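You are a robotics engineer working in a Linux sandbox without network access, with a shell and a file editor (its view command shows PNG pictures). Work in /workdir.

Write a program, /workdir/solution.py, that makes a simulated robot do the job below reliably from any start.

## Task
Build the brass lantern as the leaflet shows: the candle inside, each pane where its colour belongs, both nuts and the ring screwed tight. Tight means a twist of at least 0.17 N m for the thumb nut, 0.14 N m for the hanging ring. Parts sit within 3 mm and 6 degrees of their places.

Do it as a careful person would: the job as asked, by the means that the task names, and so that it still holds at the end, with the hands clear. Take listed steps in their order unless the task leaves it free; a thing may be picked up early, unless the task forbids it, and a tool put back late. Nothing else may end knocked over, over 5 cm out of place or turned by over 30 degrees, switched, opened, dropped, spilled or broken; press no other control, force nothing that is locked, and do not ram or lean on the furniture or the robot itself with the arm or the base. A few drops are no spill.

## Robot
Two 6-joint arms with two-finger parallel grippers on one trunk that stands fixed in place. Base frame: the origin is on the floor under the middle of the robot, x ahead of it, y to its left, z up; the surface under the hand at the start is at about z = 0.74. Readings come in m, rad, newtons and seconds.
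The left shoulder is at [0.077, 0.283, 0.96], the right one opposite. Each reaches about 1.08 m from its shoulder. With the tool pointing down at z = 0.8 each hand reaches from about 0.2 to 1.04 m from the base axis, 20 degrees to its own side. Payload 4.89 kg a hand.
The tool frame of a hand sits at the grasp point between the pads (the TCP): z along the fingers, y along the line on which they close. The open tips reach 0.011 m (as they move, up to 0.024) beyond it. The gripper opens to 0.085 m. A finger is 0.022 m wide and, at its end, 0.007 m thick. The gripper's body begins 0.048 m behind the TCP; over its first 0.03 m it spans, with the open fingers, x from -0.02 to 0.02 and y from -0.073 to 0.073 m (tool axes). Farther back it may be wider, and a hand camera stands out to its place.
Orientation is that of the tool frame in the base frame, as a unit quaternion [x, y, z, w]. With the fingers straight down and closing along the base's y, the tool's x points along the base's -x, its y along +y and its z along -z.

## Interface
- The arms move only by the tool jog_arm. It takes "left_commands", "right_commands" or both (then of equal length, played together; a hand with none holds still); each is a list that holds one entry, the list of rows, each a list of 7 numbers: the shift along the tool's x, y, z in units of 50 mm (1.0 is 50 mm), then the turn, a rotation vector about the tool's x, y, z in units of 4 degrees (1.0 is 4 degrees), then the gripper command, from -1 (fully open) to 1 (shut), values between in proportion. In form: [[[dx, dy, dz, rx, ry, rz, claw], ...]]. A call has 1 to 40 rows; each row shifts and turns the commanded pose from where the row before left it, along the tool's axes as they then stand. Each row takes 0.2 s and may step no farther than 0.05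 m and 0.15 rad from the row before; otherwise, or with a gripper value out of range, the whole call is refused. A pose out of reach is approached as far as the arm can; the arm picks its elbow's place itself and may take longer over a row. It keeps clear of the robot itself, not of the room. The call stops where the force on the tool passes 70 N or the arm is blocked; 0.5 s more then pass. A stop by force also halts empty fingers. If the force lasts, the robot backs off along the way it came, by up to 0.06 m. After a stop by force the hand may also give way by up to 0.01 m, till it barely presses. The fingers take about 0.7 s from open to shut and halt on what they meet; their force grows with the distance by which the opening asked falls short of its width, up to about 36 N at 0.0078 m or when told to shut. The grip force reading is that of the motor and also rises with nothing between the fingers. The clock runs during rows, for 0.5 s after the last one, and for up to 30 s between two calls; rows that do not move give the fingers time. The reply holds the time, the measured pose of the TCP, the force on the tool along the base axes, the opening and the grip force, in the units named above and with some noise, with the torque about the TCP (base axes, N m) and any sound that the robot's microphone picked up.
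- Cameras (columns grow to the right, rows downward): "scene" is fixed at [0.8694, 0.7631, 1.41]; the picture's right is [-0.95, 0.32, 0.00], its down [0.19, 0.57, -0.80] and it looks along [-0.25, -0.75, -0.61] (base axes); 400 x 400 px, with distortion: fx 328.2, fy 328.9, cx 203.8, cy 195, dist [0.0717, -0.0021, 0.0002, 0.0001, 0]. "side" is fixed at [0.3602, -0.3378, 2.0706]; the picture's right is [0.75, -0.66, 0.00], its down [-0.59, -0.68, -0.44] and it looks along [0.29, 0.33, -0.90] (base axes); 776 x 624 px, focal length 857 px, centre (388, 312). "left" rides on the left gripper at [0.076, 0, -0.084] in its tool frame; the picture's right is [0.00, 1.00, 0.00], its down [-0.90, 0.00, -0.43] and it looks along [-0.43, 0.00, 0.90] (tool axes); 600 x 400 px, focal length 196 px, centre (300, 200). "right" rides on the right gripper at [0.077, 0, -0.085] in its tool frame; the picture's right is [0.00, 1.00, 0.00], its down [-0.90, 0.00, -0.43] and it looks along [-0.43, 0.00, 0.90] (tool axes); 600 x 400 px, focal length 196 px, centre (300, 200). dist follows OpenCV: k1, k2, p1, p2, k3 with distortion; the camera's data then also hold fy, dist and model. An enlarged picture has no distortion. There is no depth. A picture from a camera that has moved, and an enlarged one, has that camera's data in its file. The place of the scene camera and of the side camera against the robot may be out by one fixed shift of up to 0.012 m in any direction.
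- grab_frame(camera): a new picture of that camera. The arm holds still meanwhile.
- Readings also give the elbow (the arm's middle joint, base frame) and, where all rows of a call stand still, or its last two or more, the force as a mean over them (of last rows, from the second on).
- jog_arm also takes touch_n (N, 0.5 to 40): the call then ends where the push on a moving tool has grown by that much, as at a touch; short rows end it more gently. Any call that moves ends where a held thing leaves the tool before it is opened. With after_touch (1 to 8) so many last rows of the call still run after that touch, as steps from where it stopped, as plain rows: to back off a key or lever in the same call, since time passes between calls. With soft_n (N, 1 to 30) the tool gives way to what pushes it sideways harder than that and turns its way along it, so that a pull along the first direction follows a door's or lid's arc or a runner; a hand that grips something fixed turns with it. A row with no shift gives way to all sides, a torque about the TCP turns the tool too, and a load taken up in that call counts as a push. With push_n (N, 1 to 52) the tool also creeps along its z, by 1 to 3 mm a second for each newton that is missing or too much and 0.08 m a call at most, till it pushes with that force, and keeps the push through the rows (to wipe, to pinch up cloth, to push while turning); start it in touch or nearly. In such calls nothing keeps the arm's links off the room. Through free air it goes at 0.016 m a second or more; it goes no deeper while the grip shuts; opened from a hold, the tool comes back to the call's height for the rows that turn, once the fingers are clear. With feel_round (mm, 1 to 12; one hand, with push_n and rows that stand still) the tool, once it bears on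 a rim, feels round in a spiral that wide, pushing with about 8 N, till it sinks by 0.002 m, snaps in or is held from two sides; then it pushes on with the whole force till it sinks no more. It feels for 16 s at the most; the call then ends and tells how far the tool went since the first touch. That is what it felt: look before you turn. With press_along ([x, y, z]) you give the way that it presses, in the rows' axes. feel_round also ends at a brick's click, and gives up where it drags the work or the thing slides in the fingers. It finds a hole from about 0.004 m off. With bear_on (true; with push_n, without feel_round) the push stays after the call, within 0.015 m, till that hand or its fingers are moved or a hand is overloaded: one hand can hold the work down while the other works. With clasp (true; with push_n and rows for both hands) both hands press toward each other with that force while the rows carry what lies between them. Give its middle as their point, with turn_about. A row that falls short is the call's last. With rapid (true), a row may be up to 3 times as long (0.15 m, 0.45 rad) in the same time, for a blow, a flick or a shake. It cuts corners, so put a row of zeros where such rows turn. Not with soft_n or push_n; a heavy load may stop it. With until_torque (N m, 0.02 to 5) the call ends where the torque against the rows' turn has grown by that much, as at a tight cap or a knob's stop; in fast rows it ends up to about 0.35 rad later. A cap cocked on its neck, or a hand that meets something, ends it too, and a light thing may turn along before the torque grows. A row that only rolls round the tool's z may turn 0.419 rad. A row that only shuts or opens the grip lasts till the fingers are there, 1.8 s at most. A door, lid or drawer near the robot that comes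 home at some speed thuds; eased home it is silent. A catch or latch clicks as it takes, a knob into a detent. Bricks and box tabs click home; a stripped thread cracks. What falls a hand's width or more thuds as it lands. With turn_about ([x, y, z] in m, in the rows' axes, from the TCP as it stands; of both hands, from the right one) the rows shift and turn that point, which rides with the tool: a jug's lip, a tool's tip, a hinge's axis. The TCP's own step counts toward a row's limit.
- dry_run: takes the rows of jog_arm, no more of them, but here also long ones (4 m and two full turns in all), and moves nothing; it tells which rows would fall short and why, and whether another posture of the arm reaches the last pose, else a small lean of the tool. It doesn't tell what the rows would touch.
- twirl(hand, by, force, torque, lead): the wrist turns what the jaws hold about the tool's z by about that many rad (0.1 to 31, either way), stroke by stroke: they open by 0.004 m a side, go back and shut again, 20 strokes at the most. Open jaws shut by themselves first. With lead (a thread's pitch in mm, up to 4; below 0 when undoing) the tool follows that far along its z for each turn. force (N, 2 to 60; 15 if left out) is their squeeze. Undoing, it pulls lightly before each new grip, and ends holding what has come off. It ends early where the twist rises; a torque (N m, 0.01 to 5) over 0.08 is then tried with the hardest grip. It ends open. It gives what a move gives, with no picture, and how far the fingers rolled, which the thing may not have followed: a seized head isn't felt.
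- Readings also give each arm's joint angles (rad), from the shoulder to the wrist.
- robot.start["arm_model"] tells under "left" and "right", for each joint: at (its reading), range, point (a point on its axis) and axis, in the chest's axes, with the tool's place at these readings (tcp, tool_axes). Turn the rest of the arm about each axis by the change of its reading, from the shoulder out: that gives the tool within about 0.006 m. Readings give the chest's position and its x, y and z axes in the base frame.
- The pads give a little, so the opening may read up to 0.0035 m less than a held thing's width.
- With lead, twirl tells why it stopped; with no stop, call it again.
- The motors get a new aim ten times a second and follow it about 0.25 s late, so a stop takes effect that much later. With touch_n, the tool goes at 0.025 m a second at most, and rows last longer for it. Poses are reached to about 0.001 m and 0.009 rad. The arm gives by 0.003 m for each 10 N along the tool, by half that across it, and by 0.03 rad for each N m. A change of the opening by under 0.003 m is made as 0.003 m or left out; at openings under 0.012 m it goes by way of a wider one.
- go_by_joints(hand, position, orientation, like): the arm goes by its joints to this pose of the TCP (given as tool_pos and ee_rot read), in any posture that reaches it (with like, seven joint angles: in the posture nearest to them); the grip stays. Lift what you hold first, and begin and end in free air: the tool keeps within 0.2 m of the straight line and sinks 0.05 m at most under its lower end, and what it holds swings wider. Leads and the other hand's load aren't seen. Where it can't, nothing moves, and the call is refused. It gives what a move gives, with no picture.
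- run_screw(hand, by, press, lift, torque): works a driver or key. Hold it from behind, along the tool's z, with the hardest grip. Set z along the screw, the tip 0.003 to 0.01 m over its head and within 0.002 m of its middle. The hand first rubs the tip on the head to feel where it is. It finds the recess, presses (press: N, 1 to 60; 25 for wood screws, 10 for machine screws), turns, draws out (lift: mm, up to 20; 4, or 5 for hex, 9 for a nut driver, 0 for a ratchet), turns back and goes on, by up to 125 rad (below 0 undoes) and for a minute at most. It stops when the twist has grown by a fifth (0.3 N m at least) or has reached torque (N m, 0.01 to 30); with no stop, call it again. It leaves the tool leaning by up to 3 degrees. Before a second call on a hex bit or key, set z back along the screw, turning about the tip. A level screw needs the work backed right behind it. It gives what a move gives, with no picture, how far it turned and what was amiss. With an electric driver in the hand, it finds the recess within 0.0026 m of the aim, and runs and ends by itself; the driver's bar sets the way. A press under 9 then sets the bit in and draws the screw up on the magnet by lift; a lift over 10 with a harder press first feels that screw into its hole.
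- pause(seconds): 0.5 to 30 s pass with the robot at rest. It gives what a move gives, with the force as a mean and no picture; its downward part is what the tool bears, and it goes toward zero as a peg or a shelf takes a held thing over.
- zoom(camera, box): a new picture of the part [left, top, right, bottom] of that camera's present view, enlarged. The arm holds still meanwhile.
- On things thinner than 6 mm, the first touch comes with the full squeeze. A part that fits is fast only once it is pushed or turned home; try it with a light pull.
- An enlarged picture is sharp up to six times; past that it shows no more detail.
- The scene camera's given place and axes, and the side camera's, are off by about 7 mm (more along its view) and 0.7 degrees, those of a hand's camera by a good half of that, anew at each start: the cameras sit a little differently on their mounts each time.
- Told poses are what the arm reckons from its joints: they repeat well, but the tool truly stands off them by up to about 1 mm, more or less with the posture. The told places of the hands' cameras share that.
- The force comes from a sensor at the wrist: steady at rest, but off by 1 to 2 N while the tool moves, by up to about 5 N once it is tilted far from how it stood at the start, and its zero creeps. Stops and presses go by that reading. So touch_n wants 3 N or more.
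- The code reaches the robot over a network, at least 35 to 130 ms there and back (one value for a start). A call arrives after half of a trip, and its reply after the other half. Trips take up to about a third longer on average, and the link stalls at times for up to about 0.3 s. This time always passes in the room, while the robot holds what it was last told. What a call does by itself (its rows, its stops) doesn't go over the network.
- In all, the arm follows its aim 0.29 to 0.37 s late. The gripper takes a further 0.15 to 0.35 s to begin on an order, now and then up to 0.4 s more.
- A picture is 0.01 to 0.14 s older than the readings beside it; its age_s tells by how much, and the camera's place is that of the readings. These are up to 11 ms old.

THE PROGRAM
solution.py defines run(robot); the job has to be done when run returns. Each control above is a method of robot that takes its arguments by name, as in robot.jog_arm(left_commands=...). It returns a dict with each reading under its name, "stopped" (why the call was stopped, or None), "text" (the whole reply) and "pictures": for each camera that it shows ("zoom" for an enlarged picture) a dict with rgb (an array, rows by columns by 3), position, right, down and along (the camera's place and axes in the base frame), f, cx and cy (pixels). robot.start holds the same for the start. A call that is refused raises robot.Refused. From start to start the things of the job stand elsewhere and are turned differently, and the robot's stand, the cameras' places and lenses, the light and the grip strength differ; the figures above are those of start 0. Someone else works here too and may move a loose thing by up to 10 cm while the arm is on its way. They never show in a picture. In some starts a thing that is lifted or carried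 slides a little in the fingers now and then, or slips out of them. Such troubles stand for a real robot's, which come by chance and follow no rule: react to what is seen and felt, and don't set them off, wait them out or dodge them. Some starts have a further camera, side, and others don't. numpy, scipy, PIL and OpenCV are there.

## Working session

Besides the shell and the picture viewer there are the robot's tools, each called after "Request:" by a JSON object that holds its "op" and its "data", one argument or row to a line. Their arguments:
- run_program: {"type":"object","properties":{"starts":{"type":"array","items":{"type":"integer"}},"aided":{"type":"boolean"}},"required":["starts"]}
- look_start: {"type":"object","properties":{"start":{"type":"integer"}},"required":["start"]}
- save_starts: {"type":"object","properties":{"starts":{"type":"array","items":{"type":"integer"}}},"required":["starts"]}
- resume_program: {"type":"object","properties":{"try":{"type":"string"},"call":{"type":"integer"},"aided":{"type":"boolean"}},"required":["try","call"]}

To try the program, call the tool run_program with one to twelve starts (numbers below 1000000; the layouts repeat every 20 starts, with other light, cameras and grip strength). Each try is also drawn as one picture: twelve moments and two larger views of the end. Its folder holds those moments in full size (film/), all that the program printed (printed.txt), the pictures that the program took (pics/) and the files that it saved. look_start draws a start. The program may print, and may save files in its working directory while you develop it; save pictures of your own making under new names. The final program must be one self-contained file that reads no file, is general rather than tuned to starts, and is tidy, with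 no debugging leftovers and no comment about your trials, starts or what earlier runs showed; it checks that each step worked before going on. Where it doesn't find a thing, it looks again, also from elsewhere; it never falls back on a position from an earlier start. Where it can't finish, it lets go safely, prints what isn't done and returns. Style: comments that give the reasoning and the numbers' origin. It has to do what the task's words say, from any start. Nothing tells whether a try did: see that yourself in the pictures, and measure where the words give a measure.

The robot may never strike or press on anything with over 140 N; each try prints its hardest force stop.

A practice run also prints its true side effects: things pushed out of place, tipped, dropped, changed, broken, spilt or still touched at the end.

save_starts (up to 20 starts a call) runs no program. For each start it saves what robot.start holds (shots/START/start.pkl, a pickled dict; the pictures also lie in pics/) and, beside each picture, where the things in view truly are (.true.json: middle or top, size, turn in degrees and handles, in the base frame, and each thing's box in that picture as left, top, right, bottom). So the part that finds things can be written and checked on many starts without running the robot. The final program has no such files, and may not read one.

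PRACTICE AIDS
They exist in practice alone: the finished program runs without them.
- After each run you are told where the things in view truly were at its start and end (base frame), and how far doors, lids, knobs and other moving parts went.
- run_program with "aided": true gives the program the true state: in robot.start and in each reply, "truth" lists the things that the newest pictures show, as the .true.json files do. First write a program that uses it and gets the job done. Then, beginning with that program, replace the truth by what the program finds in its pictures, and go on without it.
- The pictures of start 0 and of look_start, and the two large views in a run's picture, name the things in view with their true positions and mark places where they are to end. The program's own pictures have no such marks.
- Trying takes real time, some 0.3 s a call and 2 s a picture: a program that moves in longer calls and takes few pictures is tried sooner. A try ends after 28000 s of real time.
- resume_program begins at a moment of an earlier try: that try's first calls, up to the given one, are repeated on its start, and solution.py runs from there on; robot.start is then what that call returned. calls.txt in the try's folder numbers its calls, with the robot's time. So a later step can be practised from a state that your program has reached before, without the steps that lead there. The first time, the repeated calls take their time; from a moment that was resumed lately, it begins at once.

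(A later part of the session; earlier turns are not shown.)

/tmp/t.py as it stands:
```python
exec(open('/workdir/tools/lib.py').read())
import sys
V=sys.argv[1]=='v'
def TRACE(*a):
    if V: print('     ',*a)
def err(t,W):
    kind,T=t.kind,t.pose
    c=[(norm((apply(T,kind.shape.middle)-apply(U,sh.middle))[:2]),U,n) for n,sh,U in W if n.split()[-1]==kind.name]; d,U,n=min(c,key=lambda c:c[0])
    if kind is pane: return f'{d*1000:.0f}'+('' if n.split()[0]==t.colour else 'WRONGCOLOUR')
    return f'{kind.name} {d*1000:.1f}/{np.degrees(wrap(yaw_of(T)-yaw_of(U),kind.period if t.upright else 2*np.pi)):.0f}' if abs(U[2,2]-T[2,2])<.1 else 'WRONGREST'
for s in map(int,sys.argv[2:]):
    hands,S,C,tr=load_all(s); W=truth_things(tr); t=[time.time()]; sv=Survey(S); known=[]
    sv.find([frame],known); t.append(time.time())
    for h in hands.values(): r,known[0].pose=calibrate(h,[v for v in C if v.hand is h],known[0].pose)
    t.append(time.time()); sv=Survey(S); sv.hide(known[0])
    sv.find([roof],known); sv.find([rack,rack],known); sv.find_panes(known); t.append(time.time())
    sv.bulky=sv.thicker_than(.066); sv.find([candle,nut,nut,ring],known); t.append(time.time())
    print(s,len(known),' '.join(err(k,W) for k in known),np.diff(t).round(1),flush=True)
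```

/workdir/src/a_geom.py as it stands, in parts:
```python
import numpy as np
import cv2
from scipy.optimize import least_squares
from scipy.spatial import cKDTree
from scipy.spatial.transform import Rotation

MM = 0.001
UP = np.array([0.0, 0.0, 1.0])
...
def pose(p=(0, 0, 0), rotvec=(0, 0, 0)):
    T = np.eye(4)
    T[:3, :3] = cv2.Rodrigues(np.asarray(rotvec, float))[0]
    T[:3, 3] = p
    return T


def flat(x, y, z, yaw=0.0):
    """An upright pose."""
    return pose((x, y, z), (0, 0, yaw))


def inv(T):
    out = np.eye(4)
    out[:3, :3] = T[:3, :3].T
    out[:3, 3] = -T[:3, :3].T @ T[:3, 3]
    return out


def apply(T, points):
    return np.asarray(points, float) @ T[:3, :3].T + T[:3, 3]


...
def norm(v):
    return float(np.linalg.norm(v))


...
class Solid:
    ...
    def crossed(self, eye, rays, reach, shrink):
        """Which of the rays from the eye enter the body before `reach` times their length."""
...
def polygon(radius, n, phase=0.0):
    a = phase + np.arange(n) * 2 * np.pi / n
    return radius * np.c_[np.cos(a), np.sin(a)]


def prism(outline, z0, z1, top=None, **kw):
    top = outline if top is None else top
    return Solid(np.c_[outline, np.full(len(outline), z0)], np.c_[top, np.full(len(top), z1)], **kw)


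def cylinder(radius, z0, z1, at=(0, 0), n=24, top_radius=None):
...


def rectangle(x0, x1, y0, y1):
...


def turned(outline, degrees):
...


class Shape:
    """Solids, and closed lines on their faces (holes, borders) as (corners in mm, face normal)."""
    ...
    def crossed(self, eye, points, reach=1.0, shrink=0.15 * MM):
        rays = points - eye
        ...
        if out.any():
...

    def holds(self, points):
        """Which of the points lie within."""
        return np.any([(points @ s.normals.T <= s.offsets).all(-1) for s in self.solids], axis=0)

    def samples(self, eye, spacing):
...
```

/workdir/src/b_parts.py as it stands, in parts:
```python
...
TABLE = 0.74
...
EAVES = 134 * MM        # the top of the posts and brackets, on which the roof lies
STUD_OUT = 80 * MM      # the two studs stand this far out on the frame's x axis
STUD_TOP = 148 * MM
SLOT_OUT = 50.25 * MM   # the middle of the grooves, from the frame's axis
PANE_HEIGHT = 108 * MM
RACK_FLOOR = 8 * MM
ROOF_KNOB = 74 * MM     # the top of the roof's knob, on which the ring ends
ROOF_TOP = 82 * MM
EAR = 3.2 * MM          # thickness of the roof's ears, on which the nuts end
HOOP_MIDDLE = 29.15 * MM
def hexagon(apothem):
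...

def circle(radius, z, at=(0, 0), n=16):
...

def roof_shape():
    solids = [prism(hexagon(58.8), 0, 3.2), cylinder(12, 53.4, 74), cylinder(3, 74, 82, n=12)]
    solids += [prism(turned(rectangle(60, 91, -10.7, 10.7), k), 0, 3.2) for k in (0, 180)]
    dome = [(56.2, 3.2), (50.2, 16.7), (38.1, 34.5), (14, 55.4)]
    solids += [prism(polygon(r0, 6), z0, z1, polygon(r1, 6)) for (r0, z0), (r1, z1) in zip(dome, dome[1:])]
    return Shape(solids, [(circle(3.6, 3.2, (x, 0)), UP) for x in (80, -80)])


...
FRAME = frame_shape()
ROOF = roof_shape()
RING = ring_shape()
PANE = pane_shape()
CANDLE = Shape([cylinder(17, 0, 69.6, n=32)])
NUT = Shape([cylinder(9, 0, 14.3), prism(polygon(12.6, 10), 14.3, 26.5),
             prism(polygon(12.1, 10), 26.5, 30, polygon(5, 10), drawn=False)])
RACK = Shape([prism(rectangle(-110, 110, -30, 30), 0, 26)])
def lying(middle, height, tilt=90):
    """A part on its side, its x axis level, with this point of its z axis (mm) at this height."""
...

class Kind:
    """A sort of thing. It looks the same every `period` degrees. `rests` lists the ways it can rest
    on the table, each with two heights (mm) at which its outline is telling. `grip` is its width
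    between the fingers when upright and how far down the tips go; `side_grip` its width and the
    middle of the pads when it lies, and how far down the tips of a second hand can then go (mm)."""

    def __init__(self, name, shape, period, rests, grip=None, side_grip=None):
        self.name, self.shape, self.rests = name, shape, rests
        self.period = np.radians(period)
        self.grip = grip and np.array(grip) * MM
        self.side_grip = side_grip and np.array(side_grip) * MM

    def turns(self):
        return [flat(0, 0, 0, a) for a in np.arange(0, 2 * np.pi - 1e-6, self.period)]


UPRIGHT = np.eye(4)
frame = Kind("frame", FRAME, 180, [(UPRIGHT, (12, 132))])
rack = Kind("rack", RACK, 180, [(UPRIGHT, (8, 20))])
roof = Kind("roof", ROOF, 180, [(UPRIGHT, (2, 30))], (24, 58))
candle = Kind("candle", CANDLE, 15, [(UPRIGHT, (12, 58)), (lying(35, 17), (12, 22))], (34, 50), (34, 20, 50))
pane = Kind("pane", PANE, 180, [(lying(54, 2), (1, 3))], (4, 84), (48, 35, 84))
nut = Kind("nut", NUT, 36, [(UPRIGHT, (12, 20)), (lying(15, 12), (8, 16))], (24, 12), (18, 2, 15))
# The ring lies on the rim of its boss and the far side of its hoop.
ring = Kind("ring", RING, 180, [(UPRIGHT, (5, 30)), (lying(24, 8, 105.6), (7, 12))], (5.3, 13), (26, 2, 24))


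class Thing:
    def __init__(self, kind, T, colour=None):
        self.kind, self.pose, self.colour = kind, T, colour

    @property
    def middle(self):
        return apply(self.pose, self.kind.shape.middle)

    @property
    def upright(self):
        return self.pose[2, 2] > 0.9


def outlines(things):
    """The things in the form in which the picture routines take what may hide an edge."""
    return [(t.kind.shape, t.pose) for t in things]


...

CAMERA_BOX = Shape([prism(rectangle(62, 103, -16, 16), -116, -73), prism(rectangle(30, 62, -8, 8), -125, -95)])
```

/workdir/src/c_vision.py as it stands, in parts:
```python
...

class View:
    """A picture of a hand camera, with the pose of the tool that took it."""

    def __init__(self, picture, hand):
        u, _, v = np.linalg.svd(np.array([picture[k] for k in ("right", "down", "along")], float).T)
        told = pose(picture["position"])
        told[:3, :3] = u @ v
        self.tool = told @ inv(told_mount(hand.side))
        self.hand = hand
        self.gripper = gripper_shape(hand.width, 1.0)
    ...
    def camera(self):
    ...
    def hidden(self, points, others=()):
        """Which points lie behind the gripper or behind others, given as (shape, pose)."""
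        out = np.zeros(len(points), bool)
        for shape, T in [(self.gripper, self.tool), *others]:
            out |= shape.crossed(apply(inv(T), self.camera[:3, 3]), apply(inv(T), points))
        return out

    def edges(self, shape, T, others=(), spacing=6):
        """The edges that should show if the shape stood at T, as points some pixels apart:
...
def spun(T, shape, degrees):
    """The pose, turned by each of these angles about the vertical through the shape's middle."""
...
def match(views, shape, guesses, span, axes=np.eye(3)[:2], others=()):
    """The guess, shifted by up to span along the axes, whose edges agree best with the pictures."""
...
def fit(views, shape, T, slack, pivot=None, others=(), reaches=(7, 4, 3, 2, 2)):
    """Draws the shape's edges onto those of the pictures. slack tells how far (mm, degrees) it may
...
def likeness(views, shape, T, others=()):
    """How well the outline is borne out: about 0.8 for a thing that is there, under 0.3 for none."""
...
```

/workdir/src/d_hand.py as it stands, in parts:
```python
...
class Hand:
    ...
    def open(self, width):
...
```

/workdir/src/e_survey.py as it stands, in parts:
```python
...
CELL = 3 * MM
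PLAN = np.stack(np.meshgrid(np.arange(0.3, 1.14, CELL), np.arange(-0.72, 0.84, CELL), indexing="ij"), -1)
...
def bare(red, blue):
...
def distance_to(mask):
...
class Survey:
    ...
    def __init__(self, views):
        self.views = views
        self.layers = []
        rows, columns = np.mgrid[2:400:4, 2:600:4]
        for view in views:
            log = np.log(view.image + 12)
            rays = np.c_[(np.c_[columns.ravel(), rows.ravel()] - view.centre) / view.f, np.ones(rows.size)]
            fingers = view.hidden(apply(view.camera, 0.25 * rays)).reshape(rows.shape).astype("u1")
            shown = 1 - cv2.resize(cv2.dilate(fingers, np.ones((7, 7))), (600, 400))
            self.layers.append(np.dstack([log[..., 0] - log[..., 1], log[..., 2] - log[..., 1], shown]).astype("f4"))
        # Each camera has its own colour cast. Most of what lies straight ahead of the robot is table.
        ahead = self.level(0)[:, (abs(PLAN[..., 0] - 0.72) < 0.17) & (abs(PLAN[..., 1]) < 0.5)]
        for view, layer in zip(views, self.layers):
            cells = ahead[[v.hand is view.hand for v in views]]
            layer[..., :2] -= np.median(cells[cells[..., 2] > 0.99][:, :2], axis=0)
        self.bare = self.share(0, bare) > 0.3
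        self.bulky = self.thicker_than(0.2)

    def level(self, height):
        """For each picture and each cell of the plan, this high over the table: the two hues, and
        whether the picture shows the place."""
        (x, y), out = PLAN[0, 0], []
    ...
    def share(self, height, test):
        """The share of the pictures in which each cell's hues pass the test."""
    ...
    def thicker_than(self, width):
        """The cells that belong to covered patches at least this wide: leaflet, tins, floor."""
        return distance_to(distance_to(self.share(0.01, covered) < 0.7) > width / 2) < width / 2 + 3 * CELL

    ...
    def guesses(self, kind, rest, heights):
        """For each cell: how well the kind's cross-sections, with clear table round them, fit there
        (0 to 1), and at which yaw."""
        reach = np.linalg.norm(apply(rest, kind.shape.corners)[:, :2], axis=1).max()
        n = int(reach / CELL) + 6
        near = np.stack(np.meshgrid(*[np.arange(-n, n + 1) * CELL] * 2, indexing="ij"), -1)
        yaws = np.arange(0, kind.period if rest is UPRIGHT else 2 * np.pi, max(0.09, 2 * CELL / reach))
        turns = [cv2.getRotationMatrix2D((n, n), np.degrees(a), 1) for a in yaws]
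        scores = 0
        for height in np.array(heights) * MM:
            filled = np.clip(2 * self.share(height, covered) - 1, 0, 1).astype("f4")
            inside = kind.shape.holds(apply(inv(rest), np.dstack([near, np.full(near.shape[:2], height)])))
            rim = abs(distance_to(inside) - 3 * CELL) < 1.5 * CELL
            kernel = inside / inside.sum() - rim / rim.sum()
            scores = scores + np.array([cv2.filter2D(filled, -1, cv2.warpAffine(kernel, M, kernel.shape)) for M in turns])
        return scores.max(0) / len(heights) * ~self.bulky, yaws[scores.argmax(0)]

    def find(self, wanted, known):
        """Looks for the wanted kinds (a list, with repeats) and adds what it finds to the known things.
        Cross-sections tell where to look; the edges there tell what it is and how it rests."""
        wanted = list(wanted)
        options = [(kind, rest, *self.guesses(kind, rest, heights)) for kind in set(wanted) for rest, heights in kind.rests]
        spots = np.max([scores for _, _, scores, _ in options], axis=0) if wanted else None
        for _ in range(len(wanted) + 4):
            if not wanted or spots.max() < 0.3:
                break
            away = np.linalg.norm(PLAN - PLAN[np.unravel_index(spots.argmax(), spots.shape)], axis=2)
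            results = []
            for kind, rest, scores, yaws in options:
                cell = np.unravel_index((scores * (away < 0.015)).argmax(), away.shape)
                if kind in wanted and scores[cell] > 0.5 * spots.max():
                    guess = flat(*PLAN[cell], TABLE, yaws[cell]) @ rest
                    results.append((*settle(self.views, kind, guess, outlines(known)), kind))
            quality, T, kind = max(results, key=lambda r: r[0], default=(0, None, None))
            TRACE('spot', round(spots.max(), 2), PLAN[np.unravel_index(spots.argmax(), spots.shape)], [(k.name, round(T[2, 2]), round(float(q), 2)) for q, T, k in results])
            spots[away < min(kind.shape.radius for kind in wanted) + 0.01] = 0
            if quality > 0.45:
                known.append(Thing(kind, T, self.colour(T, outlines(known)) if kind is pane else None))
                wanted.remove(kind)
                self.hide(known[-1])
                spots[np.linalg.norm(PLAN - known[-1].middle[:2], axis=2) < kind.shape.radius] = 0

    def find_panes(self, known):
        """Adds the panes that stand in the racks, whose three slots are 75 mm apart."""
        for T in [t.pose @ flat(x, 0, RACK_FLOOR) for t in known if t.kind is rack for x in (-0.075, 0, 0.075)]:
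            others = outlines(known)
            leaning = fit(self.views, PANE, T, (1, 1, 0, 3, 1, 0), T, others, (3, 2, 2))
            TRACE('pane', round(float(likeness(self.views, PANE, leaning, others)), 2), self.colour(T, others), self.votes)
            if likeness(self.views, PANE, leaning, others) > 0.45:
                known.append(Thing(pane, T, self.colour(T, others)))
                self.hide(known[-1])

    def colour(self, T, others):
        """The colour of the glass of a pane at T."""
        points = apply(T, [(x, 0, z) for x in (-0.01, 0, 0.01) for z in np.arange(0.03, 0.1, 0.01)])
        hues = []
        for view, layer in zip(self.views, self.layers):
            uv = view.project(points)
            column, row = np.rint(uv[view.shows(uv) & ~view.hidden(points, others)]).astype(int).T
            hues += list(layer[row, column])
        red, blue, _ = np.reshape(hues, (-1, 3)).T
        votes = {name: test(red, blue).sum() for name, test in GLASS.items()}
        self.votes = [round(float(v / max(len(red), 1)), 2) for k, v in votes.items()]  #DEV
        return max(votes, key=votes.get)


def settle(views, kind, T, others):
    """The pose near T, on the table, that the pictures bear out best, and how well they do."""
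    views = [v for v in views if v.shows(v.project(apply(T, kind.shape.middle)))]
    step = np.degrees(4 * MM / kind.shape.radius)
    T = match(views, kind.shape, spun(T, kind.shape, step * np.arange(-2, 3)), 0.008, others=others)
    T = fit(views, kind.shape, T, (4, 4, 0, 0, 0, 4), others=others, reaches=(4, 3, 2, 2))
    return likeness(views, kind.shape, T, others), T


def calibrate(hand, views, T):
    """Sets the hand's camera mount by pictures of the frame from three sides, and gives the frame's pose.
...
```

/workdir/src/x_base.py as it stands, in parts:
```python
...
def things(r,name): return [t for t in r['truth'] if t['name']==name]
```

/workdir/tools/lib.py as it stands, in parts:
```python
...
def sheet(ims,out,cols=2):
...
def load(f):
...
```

```bash
cd /workdir; mkdir -p old; mv src/x*.py src/y*.py old/; python3 - <<'E'
import re
def sub(f,a,b):
    s=open(f).read(); assert s.count(a)==1,(f,a,s.count(a)); open(f,'w').write(s.replace(a,b))
g='src/a_geom.py'
sub(g,"from scipy.spatial import cKDTree\n","")
sub(g,"import numpy as np\n","from functools import cached_property\nfrom itertools import permutations\n\nimport numpy as np\n")
sub(g,'''    def holds(self, points):
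        """Which of the points lie within."""
        return np.any([(points @ s.normals.T <= s.offsets).all(-1) for s in self.solids], axis=0)
''','''    def distance(self, points):
        """How far outside each point lies: exact before a face, too little beyond an edge."""
        return np.min([(points @ s.normals.T - s.offsets).max(-1) for s in self.solids], axis=0)

    @cached_property
    def wire(self):
        """Points some 3 mm apart on all edges."""
        points = np.vstack([np.linspace(a, b, int(norm(b - a) / 0.003) + 2) for a, b in zip(self.start, self.end)])
        return points[np.unique(np.rint(points / 0.003), axis=0, return_index=True)[1]]
''')
p='src/b_parts.py'
sub(p,'''def roof_shape():
    solids = [prism(hexagon(58.8), 0, 3.2), cylinder(12, 53.4, 74), cylinder(3, 74, 82, n=12)]
    solids += [prism(turned(rectangle(60, 91, -10.7, 10.7), k), 0, 3.2) for k in (0, 180)]
    dome = [(56.2, 3.2), (50.2, 16.7), (38.1, 34.5), (14, 55.4)]
    solids += [prism(polygon(r0, 6), z0, z1, polygon(r1, 6)) for (r0, z0), (r1, z1) in zip(dome, dome[1:])]
    return Shape(solids, [(circle(3.6, 3.2, (x, 0)), UP) for x in (80, -80)])
''','''def roof_solids(z):
    """The roof, with its underside at this height."""
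    solids = [prism(hexagon(58.8), z, z + 3.2), cylinder(12, z + 53.4, z + 74), cylinder(3, z + 74, z + 82, n=12)]
    solids += [prism(turned(rectangle(60, 91, -10.7, 10.7), k), z, z + 3.2) for k in (0, 180)]
    dome = [(56.2, z + 3.2), (50.2, z + 16.7), (38.1, z + 34.5), (14, z + 55.4)]
    return solids + [prism(polygon(r0, 6), z0, z1, polygon(r1, 6)) for (r0, z0), (r1, z1) in zip(dome, dome[1:])]
''')
sub(p,"ROOF = roof_shape()\n","ROOF = Shape(roof_solids(0), [(circle(3.6, 3.2, (x, 0)), UP) for x in (80, -80)])\nROOFED_FRAME = Shape(FRAME.solids + roof_solids(EAVES / MM))\n")
sub(p,'''NUT = Shape([cylinder(9, 0, 14.3), prism(polygon(12.6, 10), 14.3, 26.5),
             prism(polygon(12.1, 10), 26.5, 30, polygon(5, 10), drawn=False)])''','''NUT = Shape([cylinder(9, 0, 14.3), cylinder(12.3, 14.3, 26.5),
             prism(polygon(12.1, 10), 26.5, 30, polygon(5, 10), drawn=False)])''')
s=open(p).read()
a=s.index('class Kind:'); b=s.index('def outlines')
s=s[:a]+'''class Kind:
    """A sort of thing. All lengths are given in mm.
    period:    it looks the same after a turn of so many degrees (15 stands for round)
    rests:     the ways it can rest on the table, each with two heights at which its outline is telling
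    grip:      upright: its width between the fingers, and the height to which the tips go down
    side_grip: lying: its width, where along it the pads go, and the tips' height for a second hand
    entry:     how high over its place it first meets the groove, cup or stud
    thread:    how high it stands on its stud before it is screwed down
    tight:     the twist that the task asks for (N m)"""

    def __init__(self, name, shape, period, rests, grip=(), side_grip=(), entry=0, thread=0, tight=0):
        self.name, self.shape, self.rests, self.tight = name, shape, rests, tight
        self.period, self.round = np.radians(period), period == 15
        self.grip, self.side_grip = np.array(grip) * MM, np.array(side_grip) * MM
        self.entry, self.thread = entry * MM, thread * MM
        self.turns = [flat(0, 0, 0, a) for a in np.radians(np.arange(0, 360, period))]


UPRIGHT = np.eye(4)
frame = Kind("frame", FRAME, 180, [(UPRIGHT, (12, 132))])
roofed_frame = Kind("frame", ROOFED_FRAME, 180, [(UPRIGHT, (12, 136))])
rack = Kind("rack", RACK, 180, [(UPRIGHT, (8, 20))])
roof = Kind("roof", ROOF, 180, [(UPRIGHT, (2, 30))], (24, 58), entry=14)
candle = Kind("candle", CANDLE, 15, [(UPRIGHT, (12, 58)), (lying(35, 17), (12, 22))], (34, 50), (34, 20, 50), entry=12)
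pane = Kind("pane", PANE, 180, [(lying(54, 2), (1, 3))], (4, 84), (48, 35, 84), entry=109.6)
nut = Kind("nut", NUT, 15, [(UPRIGHT, (12, 20)), (lying(15, 12), (8, 16))], (24, 12), (18, 2, 16),
           entry=10.8, thread=5.5, tight=0.17)
# The ring lies on the rim of its boss and the far side of its hoop.
ring = Kind("ring", RING, 180, [(UPRIGHT, (5, 30)), (lying(24, 8, 105.6), (7, 12))], (5.3, 13), (26, 2, 24),
            entry=8, thread=4, tight=0.14)


class Thing:
    def __init__(self, kind, T, colour=None):
        self.kind, self.pose, self.colour = kind, T, colour

    def __str__(self):
        return f"{self.colour} {self.kind.name}" if self.colour else self.kind.name

    @property
    def middle(self):
        return apply(self.pose, self.kind.shape.middle)

    @property
    def corners(self):
        return apply(self.pose, self.kind.shape.corners)

    @property
    def upright(self):
        return self.pose[2, 2] > 0.9

    @property
    def width(self):
        """Between the fingers that take it as it rests."""
        return (self.kind.grip if self.upright else self.kind.side_grip)[0]


'''+s[b:]
s=s.replace("STUD_TOP = 148 * MM\n","").replace("PANE_HEIGHT = 108 * MM\n","").replace("ROOF_TOP = 82 * MM\n","")
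s=s.replace('''CAMERA_BOX = Shape([prism(rectangle(62, 103, -16, 16), -116, -73), prism(rectangle(30, 62, -8, 8), -125, -95)])''','''CAMERA_BOX = [prism(rectangle(62, 103, -16, 16), -116, -73), prism(rectangle(30, 62, -8, 8), -125, -95)]''')
open(p,'w').write(s)

v='src/c_vision.py'
sub(v,'''        out = np.zeros(len(points), bool)
        for shape, T in [(self.gripper, self.tool), *others]:
            out |= shape.crossed(apply(inv(T), self.camera[:3, 3]), apply(inv(T), points))
        return out
''','''        return behind(self.camera[:3, 3], points, [(self.gripper, self.tool), *others])
''')
sub(v,'''class View:
''','''def behind(eye, points, others):
    """Which points the others, given as (shape, pose), hide from the eye."""
    return np.any([shape.crossed(apply(inv(T), eye), apply(inv(T), points)) for shape, T in others], axis=0)


class View:
''')
sub(v,'''"""Which points lie behind the gripper or behind others, given as (shape, pose)."""''','''"""Which points lie behind the gripper or behind the others."""''')
open(v,'a').write('''

def follow(views, shape, T, slack, others, pivot=None, axes=np.eye(3)[:2]):
    """The likeness and pose of a thing that should be at T. If it fits badly there, it may have
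    slid along the axes; a place up to 10 mm off is believed if it fits clearly better."""
    near = fit(views, shape, T, slack, pivot, others, (12, 7, 4, 3, 2, 2))
    quality = likeness(views, shape, near, others)
    if quality < 0.6:
        far = fit(views, shape, match(views, shape, [T], 0.01, axes, others), slack, pivot, others)
        if likeness(views, shape, far, others) > quality + 0.15:
            return likeness(views, shape, far, others), far
    return quality, near
''')

e='src/e_survey.py'
sub(e,'''        self.bare = self.share(0, bare) > 0.3
        self.bulky = self.thicker_than(0.2)
''','''        self.bare = self.share(0, bare) > 0.3
        _, patches, stats, _ = cv2.connectedComponentsWithStats(self.bare.astype("u1"))
        largest = cv2.findNonZero((patches == 1 + stats[1:, cv2.CC_STAT_AREA].argmax()).astype("u1"))
        hull = cv2.fillConvexPoly(np.zeros(patches.shape, "u1"), cv2.convexHull(largest), 1)
        self.inland = distance_to(hull == 0)    # how far each cell lies from the table's edge
''')
sub(e,'''"""The cells that belong to covered patches at least this wide: leaflet, tins, floor."""''','''"""The cells that belong to covered patches at least this wide, such as the leaflet or a tin."""''')
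sub(e,"kind.shape.holds(apply(inv(rest), np.dstack([near, np.full(near.shape[:2], height)])))","kind.shape.distance(apply(inv(rest), np.dstack([near, np.full(near.shape[:2], height)]))) <= 0")
sub(e,"return scores.max(0) / len(heights) * ~self.bulky, yaws[scores.argmax(0)]","return scores.max(0) / len(heights), yaws[scores.argmax(0)]")
sub(e,'''    def find(self, wanted, known):
        """Looks for the wanted kinds (a list, with repeats) and adds what it finds to the known things.
        Cross-sections tell where to look; the edges there tell what it is and how it rests."""
        wanted = list(wanted)
        options = [(kind, rest, *self.guesses(kind, rest, heights)) for kind in set(wanted) for rest, heights in kind.rests]
        spots = np.max([scores for _, _, scores, _ in options], axis=0) if wanted else None
        for _ in range(len(wanted) + 4):
''','''    def find(self, wanted, known, widest=0.2):
        """Looks for the wanted kinds (a list, with repeats) and adds what it finds to the known things.
        Cross-sections tell where to look; the edges there tell what it is and how it rests."""
        wanted = list(wanted)
        options = [(kind, rest, *self.guesses(kind, rest, heights))
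                   for kind in dict.fromkeys(wanted) for rest, heights in kind.rests]
        searched = (self.inland > 0.015) & ~self.thicker_than(widest)
        spots = np.max([scores for _, _, scores, _ in options], axis=0, initial=0) * searched
        for _ in range(len(wanted) + 4):
''')
sub(e,'''            TRACE('pane', round(float(likeness(self.views, PANE, leaning, others)), 2), self.colour(T, others), self.votes)
''','''            TRACE('pane', round(float(likeness(self.views, PANE, leaning, others)), 2), self.colour(T, others))
''')
sub(e,'''        self.votes = [round(float(v / max(len(red), 1)), 2) for k, v in votes.items()]  #DEV
        return max(votes, key=votes.get)
''','''        return max(votes, key=votes.get)

    def clutter(self):
        """Points on top of whatever else stands on the table. Seen from above and before, a column
        over the leaflet looks covered to any height, so nothing is taken to be steeper than 2.5 in 1."""
        depth = distance_to(self.bare)
        standing = (self.inland > 0.015) & (depth > 2 * CELL)
        top = np.zeros(standing.shape)
        for height in np.arange(0.01, 0.25, 0.015):
            standing &= (self.share(height, covered) > 0.8) & (2.5 * depth > height)
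            top[standing] = height
        return np.dstack([PLAN, TABLE + top])[::2, ::2][top[::2, ::2] > 0]
''')
sub(e,'''    step = np.degrees(4 * MM / kind.shape.radius)
    T = match(views, kind.shape, spun(T, kind.shape, step * np.arange(-2, 3)), 0.008, others=others)
    T = fit(views, kind.shape, T, (4, 4, 0, 0, 0, 4), others=others, reaches=(4, 3, 2, 2))
''','''    spin = 0 if kind.round and T[2, 2] > 0.9 else 2
    angles = np.degrees(4 * MM / kind.shape.radius) * np.arange(-spin, spin + 1)
    T = match(views, kind.shape, spun(T, kind.shape, angles), 0.008, others=others)
    T = fit(views, kind.shape, T, (4, 4, 0, 0, 0, 2 * spin), others=others, reaches=(7, 4, 3, 2, 2))
''')
E
sed -i 's/sv.bulky=sv.thicker_than(.066); sv.find(\[candle,nut,nut,ring\],known)/sv.find([candle,nut,nut,ring],known,.066); cl=sv.clutter(); pickle.dump(([(k.kind.name,k.pose,k.colour) for k in known],cl,sv.inland),open(f"\/tmp\/world{s}.pkl","wb"))/; s/print(s,len(known),/print(s,len(known),len(cl),/' /tmp/t.py
export OMP_NUM_THREADS=1 OPENBLAS_NUM_THREADS=1
python3 /tmp/t.py q 20 21 22 23 24 25 26 27 28 29 > /tmp/o1 2>&1 & python3 /tmp/t.py q 30 31 32 33 34 35 36 37 38 39 > /tmp/o2 2>&1; wait; cat /tmp/o1 /tmp/o2
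```

```text
20 14 1755 frame 1.3/0 roof 0.6/0 rack 1.2/-0 rack 1.3/-0 1 1 1 1 1 1 nut 0.7/1 nut 0.7/-3 candle 0.8/-4 ring 2.0/-2 [3.4 5.1 2.9 4.8]
21 14 3191 frame 0.2/0 roof 0.4/-0 rack 1.5/0 rack 1.9/0 2 2 2 2 2 2 nut 0.7/-0 nut 0.7/6 candle 0.9/7 ring 1.4/8 [2.9 4.9 2.6 3.8]
22 14 3868 frame 1.1/-0 roof 0.9/-1 rack 1.9/0 rack 0.5/0 2 2 2 1 1 1 nut 2.2/4 candle 1.6/1 nut 1.9/-1 ring 0.9/5 [1.9 4.9 2.7 4.4]
23 14 2352 frame 1.0/-0 roof 1.2/-0 rack 0.7/-0 rack 1.2/-0 0 1 1 1 1 2 nut 3.4/-7 candle 0.2/-7 nut 1.1/6 ring 0.6/-1 [2.8 4.5 2.8 6. ]
24 14 2172 frame 0.8/-0 roof 1.1/-0 rack 1.1/-1 rack 0.4/-1 1 1 0 1 0 0 nut 0.3/7 nut 1.2/0 candle 0.8/1 ring 0.5/3 [3.3 4.9 2.9 6.7]
25 14 3035 frame 0.9/-0 roof 0.8/-0 rack 0.8/-0 rack 0.5/0 0 1 1 1 0 1 candle 1.6/-7 nut 1.0/4 nut 0.6/-6 ring 0.6/-7 [3.4 5.1 2.9 4.9]
26 14 3723 frame 1.4/-0 roof 1.6/-0 rack 0.8/0 rack 1.6/-0 2 1 1 1 2 1 nut 0.9/6 nut 1.8/2 candle 1.7/-6 ring 5.2/11 [3.4 4.5 2.8 4.7]
27 14 4090 frame 0.6/0 roof 1.4/-0 rack 1.2/0 rack 1.2/-0 2 1 1 1 1 1 nut 1.5/-1 nut 2.5/-7 candle 1.6/-1 ring 0.1/-3 [3.4 5.3 2.9 5.3]
28 14 1475 frame 1.0/-0 roof 0.7/-1 rack 0.7/0 rack 0.3/0 0 1 0 1 0 0 nut 0.7/5 nut 1.2/-1 candle 0.7/7 ring 0.7/9 [3.2 5.3 3.1 5.4]
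29 14 3434 frame 0.2/1 roof 1.7/1 rack 1.0/0 rack 2.1/0 1 1 1 2 2 2 nut 1.9/-6 nut 0.2/7 candle 1.1/-2 ring 1.6/-2 [3.4 5.  3.  5.5]
30 14 2655 frame 0.2/0 roof 0.7/0 rack 0.5/0 rack 0.6/0 0 0 0 0 1 0 candle 1.0/1 nut 1.1/-2 nut 0.4/1 ring 0.8/-8 [3.4 5.3 2.9 5.1]
31 14 2156 frame 0.3/-0 roof 0.5/0 rack 1.2/-0 rack 2.7/-1 1 1 1 2 3 3 nut 1.2/7 nut 2.0/1 candle 0.7/-6 ring 0.5/5 [2.9 4.9 2.5 5.1]
32 14 3734 frame 1.0/-0 roof 1.7/0 rack 0.9/-0 rack 1.5/0 1 1 1 1 2 1 nut 1.5/4 nut 0.8/-5 candle 1.5/7 ring 1.2/-7 [2.8 4.6 2.4 4.5]
33 14 3331 frame 0.8/0 roof 0.9/-0 rack 0.7/0 rack 1.4/0 1 1 1 1 1 1 nut 1.4/2 nut 0.8/3 candle 0.9/-6 ring 1.2/-6 [2.6 5.  2.8 4.9]
34 14 4294 frame 0.7/0 roof 0.7/-1 rack 1.4/0 rack 1.2/0 1 1 1 1 1 0 nut 0.7/-7 nut 0.8/3 candle 1.9/-2 ring 1.4/2 [2.2 5.5 3.2 5.3]
35 14 3973 frame 1.0/-0 roof 0.7/-0 rack 0.9/-0 rack 0.7/0 0 1 0 0 1 0 nut 0.4/-6 nut 0.8/6 candle 0.3/1 ring 0.8/4 [2.8 5.  2.6 5.5]
36 14 2869 frame 0.3/0 roof 0.8/-0 rack 0.8/0 rack 0.7/-0 2 1 1 1 1 1 nut 0.8/2 nut 3.2/-0 candle 2.3/3 ring 1.3/-2 [3.4 4.8 2.8 5.6]
37 14 2310 frame 1.0/1 roof 0.9/0 rack 1.1/0 rack 0.3/-0 2 1 2 1 0 0 nut 1.4/6 nut 1.5/-1 candle 2.8/-0 ring 1.9/-14 [3.3 5.1 2.9 5.5]
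38 14 2966 frame 0.7/-0 roof 2.8/0 rack 1.5/1 rack 3.0/-0 1 2 2 3 3 3 nut 0.9/-7 nut 3.4/6 candle 2.8/7 ring 2.4/1 [3.2 5.2 3.1 5.1]
39 14 3718 frame 0.3/-0 roof 1.0/-0 rack 0.4/-0 rack 1.1/-0 1 0 1 0 1 1 nut 1.7/-4 nut 0.9/-6 candle 1.5/-4 ring 0.4/-6 [2.6 5.4 3.  4. ]
```

```bash
cd /workdir; cat > /tmp/c.py <<'E'
exec(open('/workdir/tools/lib.py').read())
K={k.name:k for k in(frame,rack,roof,candle,pane,nut,ring)}
ims=[]
for s in range(20,40):
    things,cl,inland=pickle.load(open(f'/tmp/world{s}.pkl','rb'))
    im=np.zeros(inland.shape+(3,),'u1'); im[inland>0]=(70,70,70)
    def put(P,col):
        ij=np.rint((P[:,:2]-PLAN[0,0])/CELL).astype(int); ok=(ij>=0).all(1)&(ij<np.array(inland.shape)-1).all(1)
        for a in(0,1):
            for b in(0,1): im[ij[ok,0]+a,ij[ok,1]+b]=col if np.ndim(col)==1 else col[ok]
    put(cl,cv2.applyColorMap(np.clip((cl[:,2]-TABLE)*1000,0,255).astype('u1'),cv2.COLORMAP_JET)[:,0])
    for n,T,c in things: put(apply(T,K[n].shape.wire),np.array([255,255,255]))
    im=np.ascontiguousarray(im[::-1,::-1]); cv2.putText(im,str(s),(5,270),0,.7,(0,255,255),2); ims.append(im)
sheet(ims,'v/cl.png',4)
E
python3 /tmp/c.py
```

```text
(no output)
```

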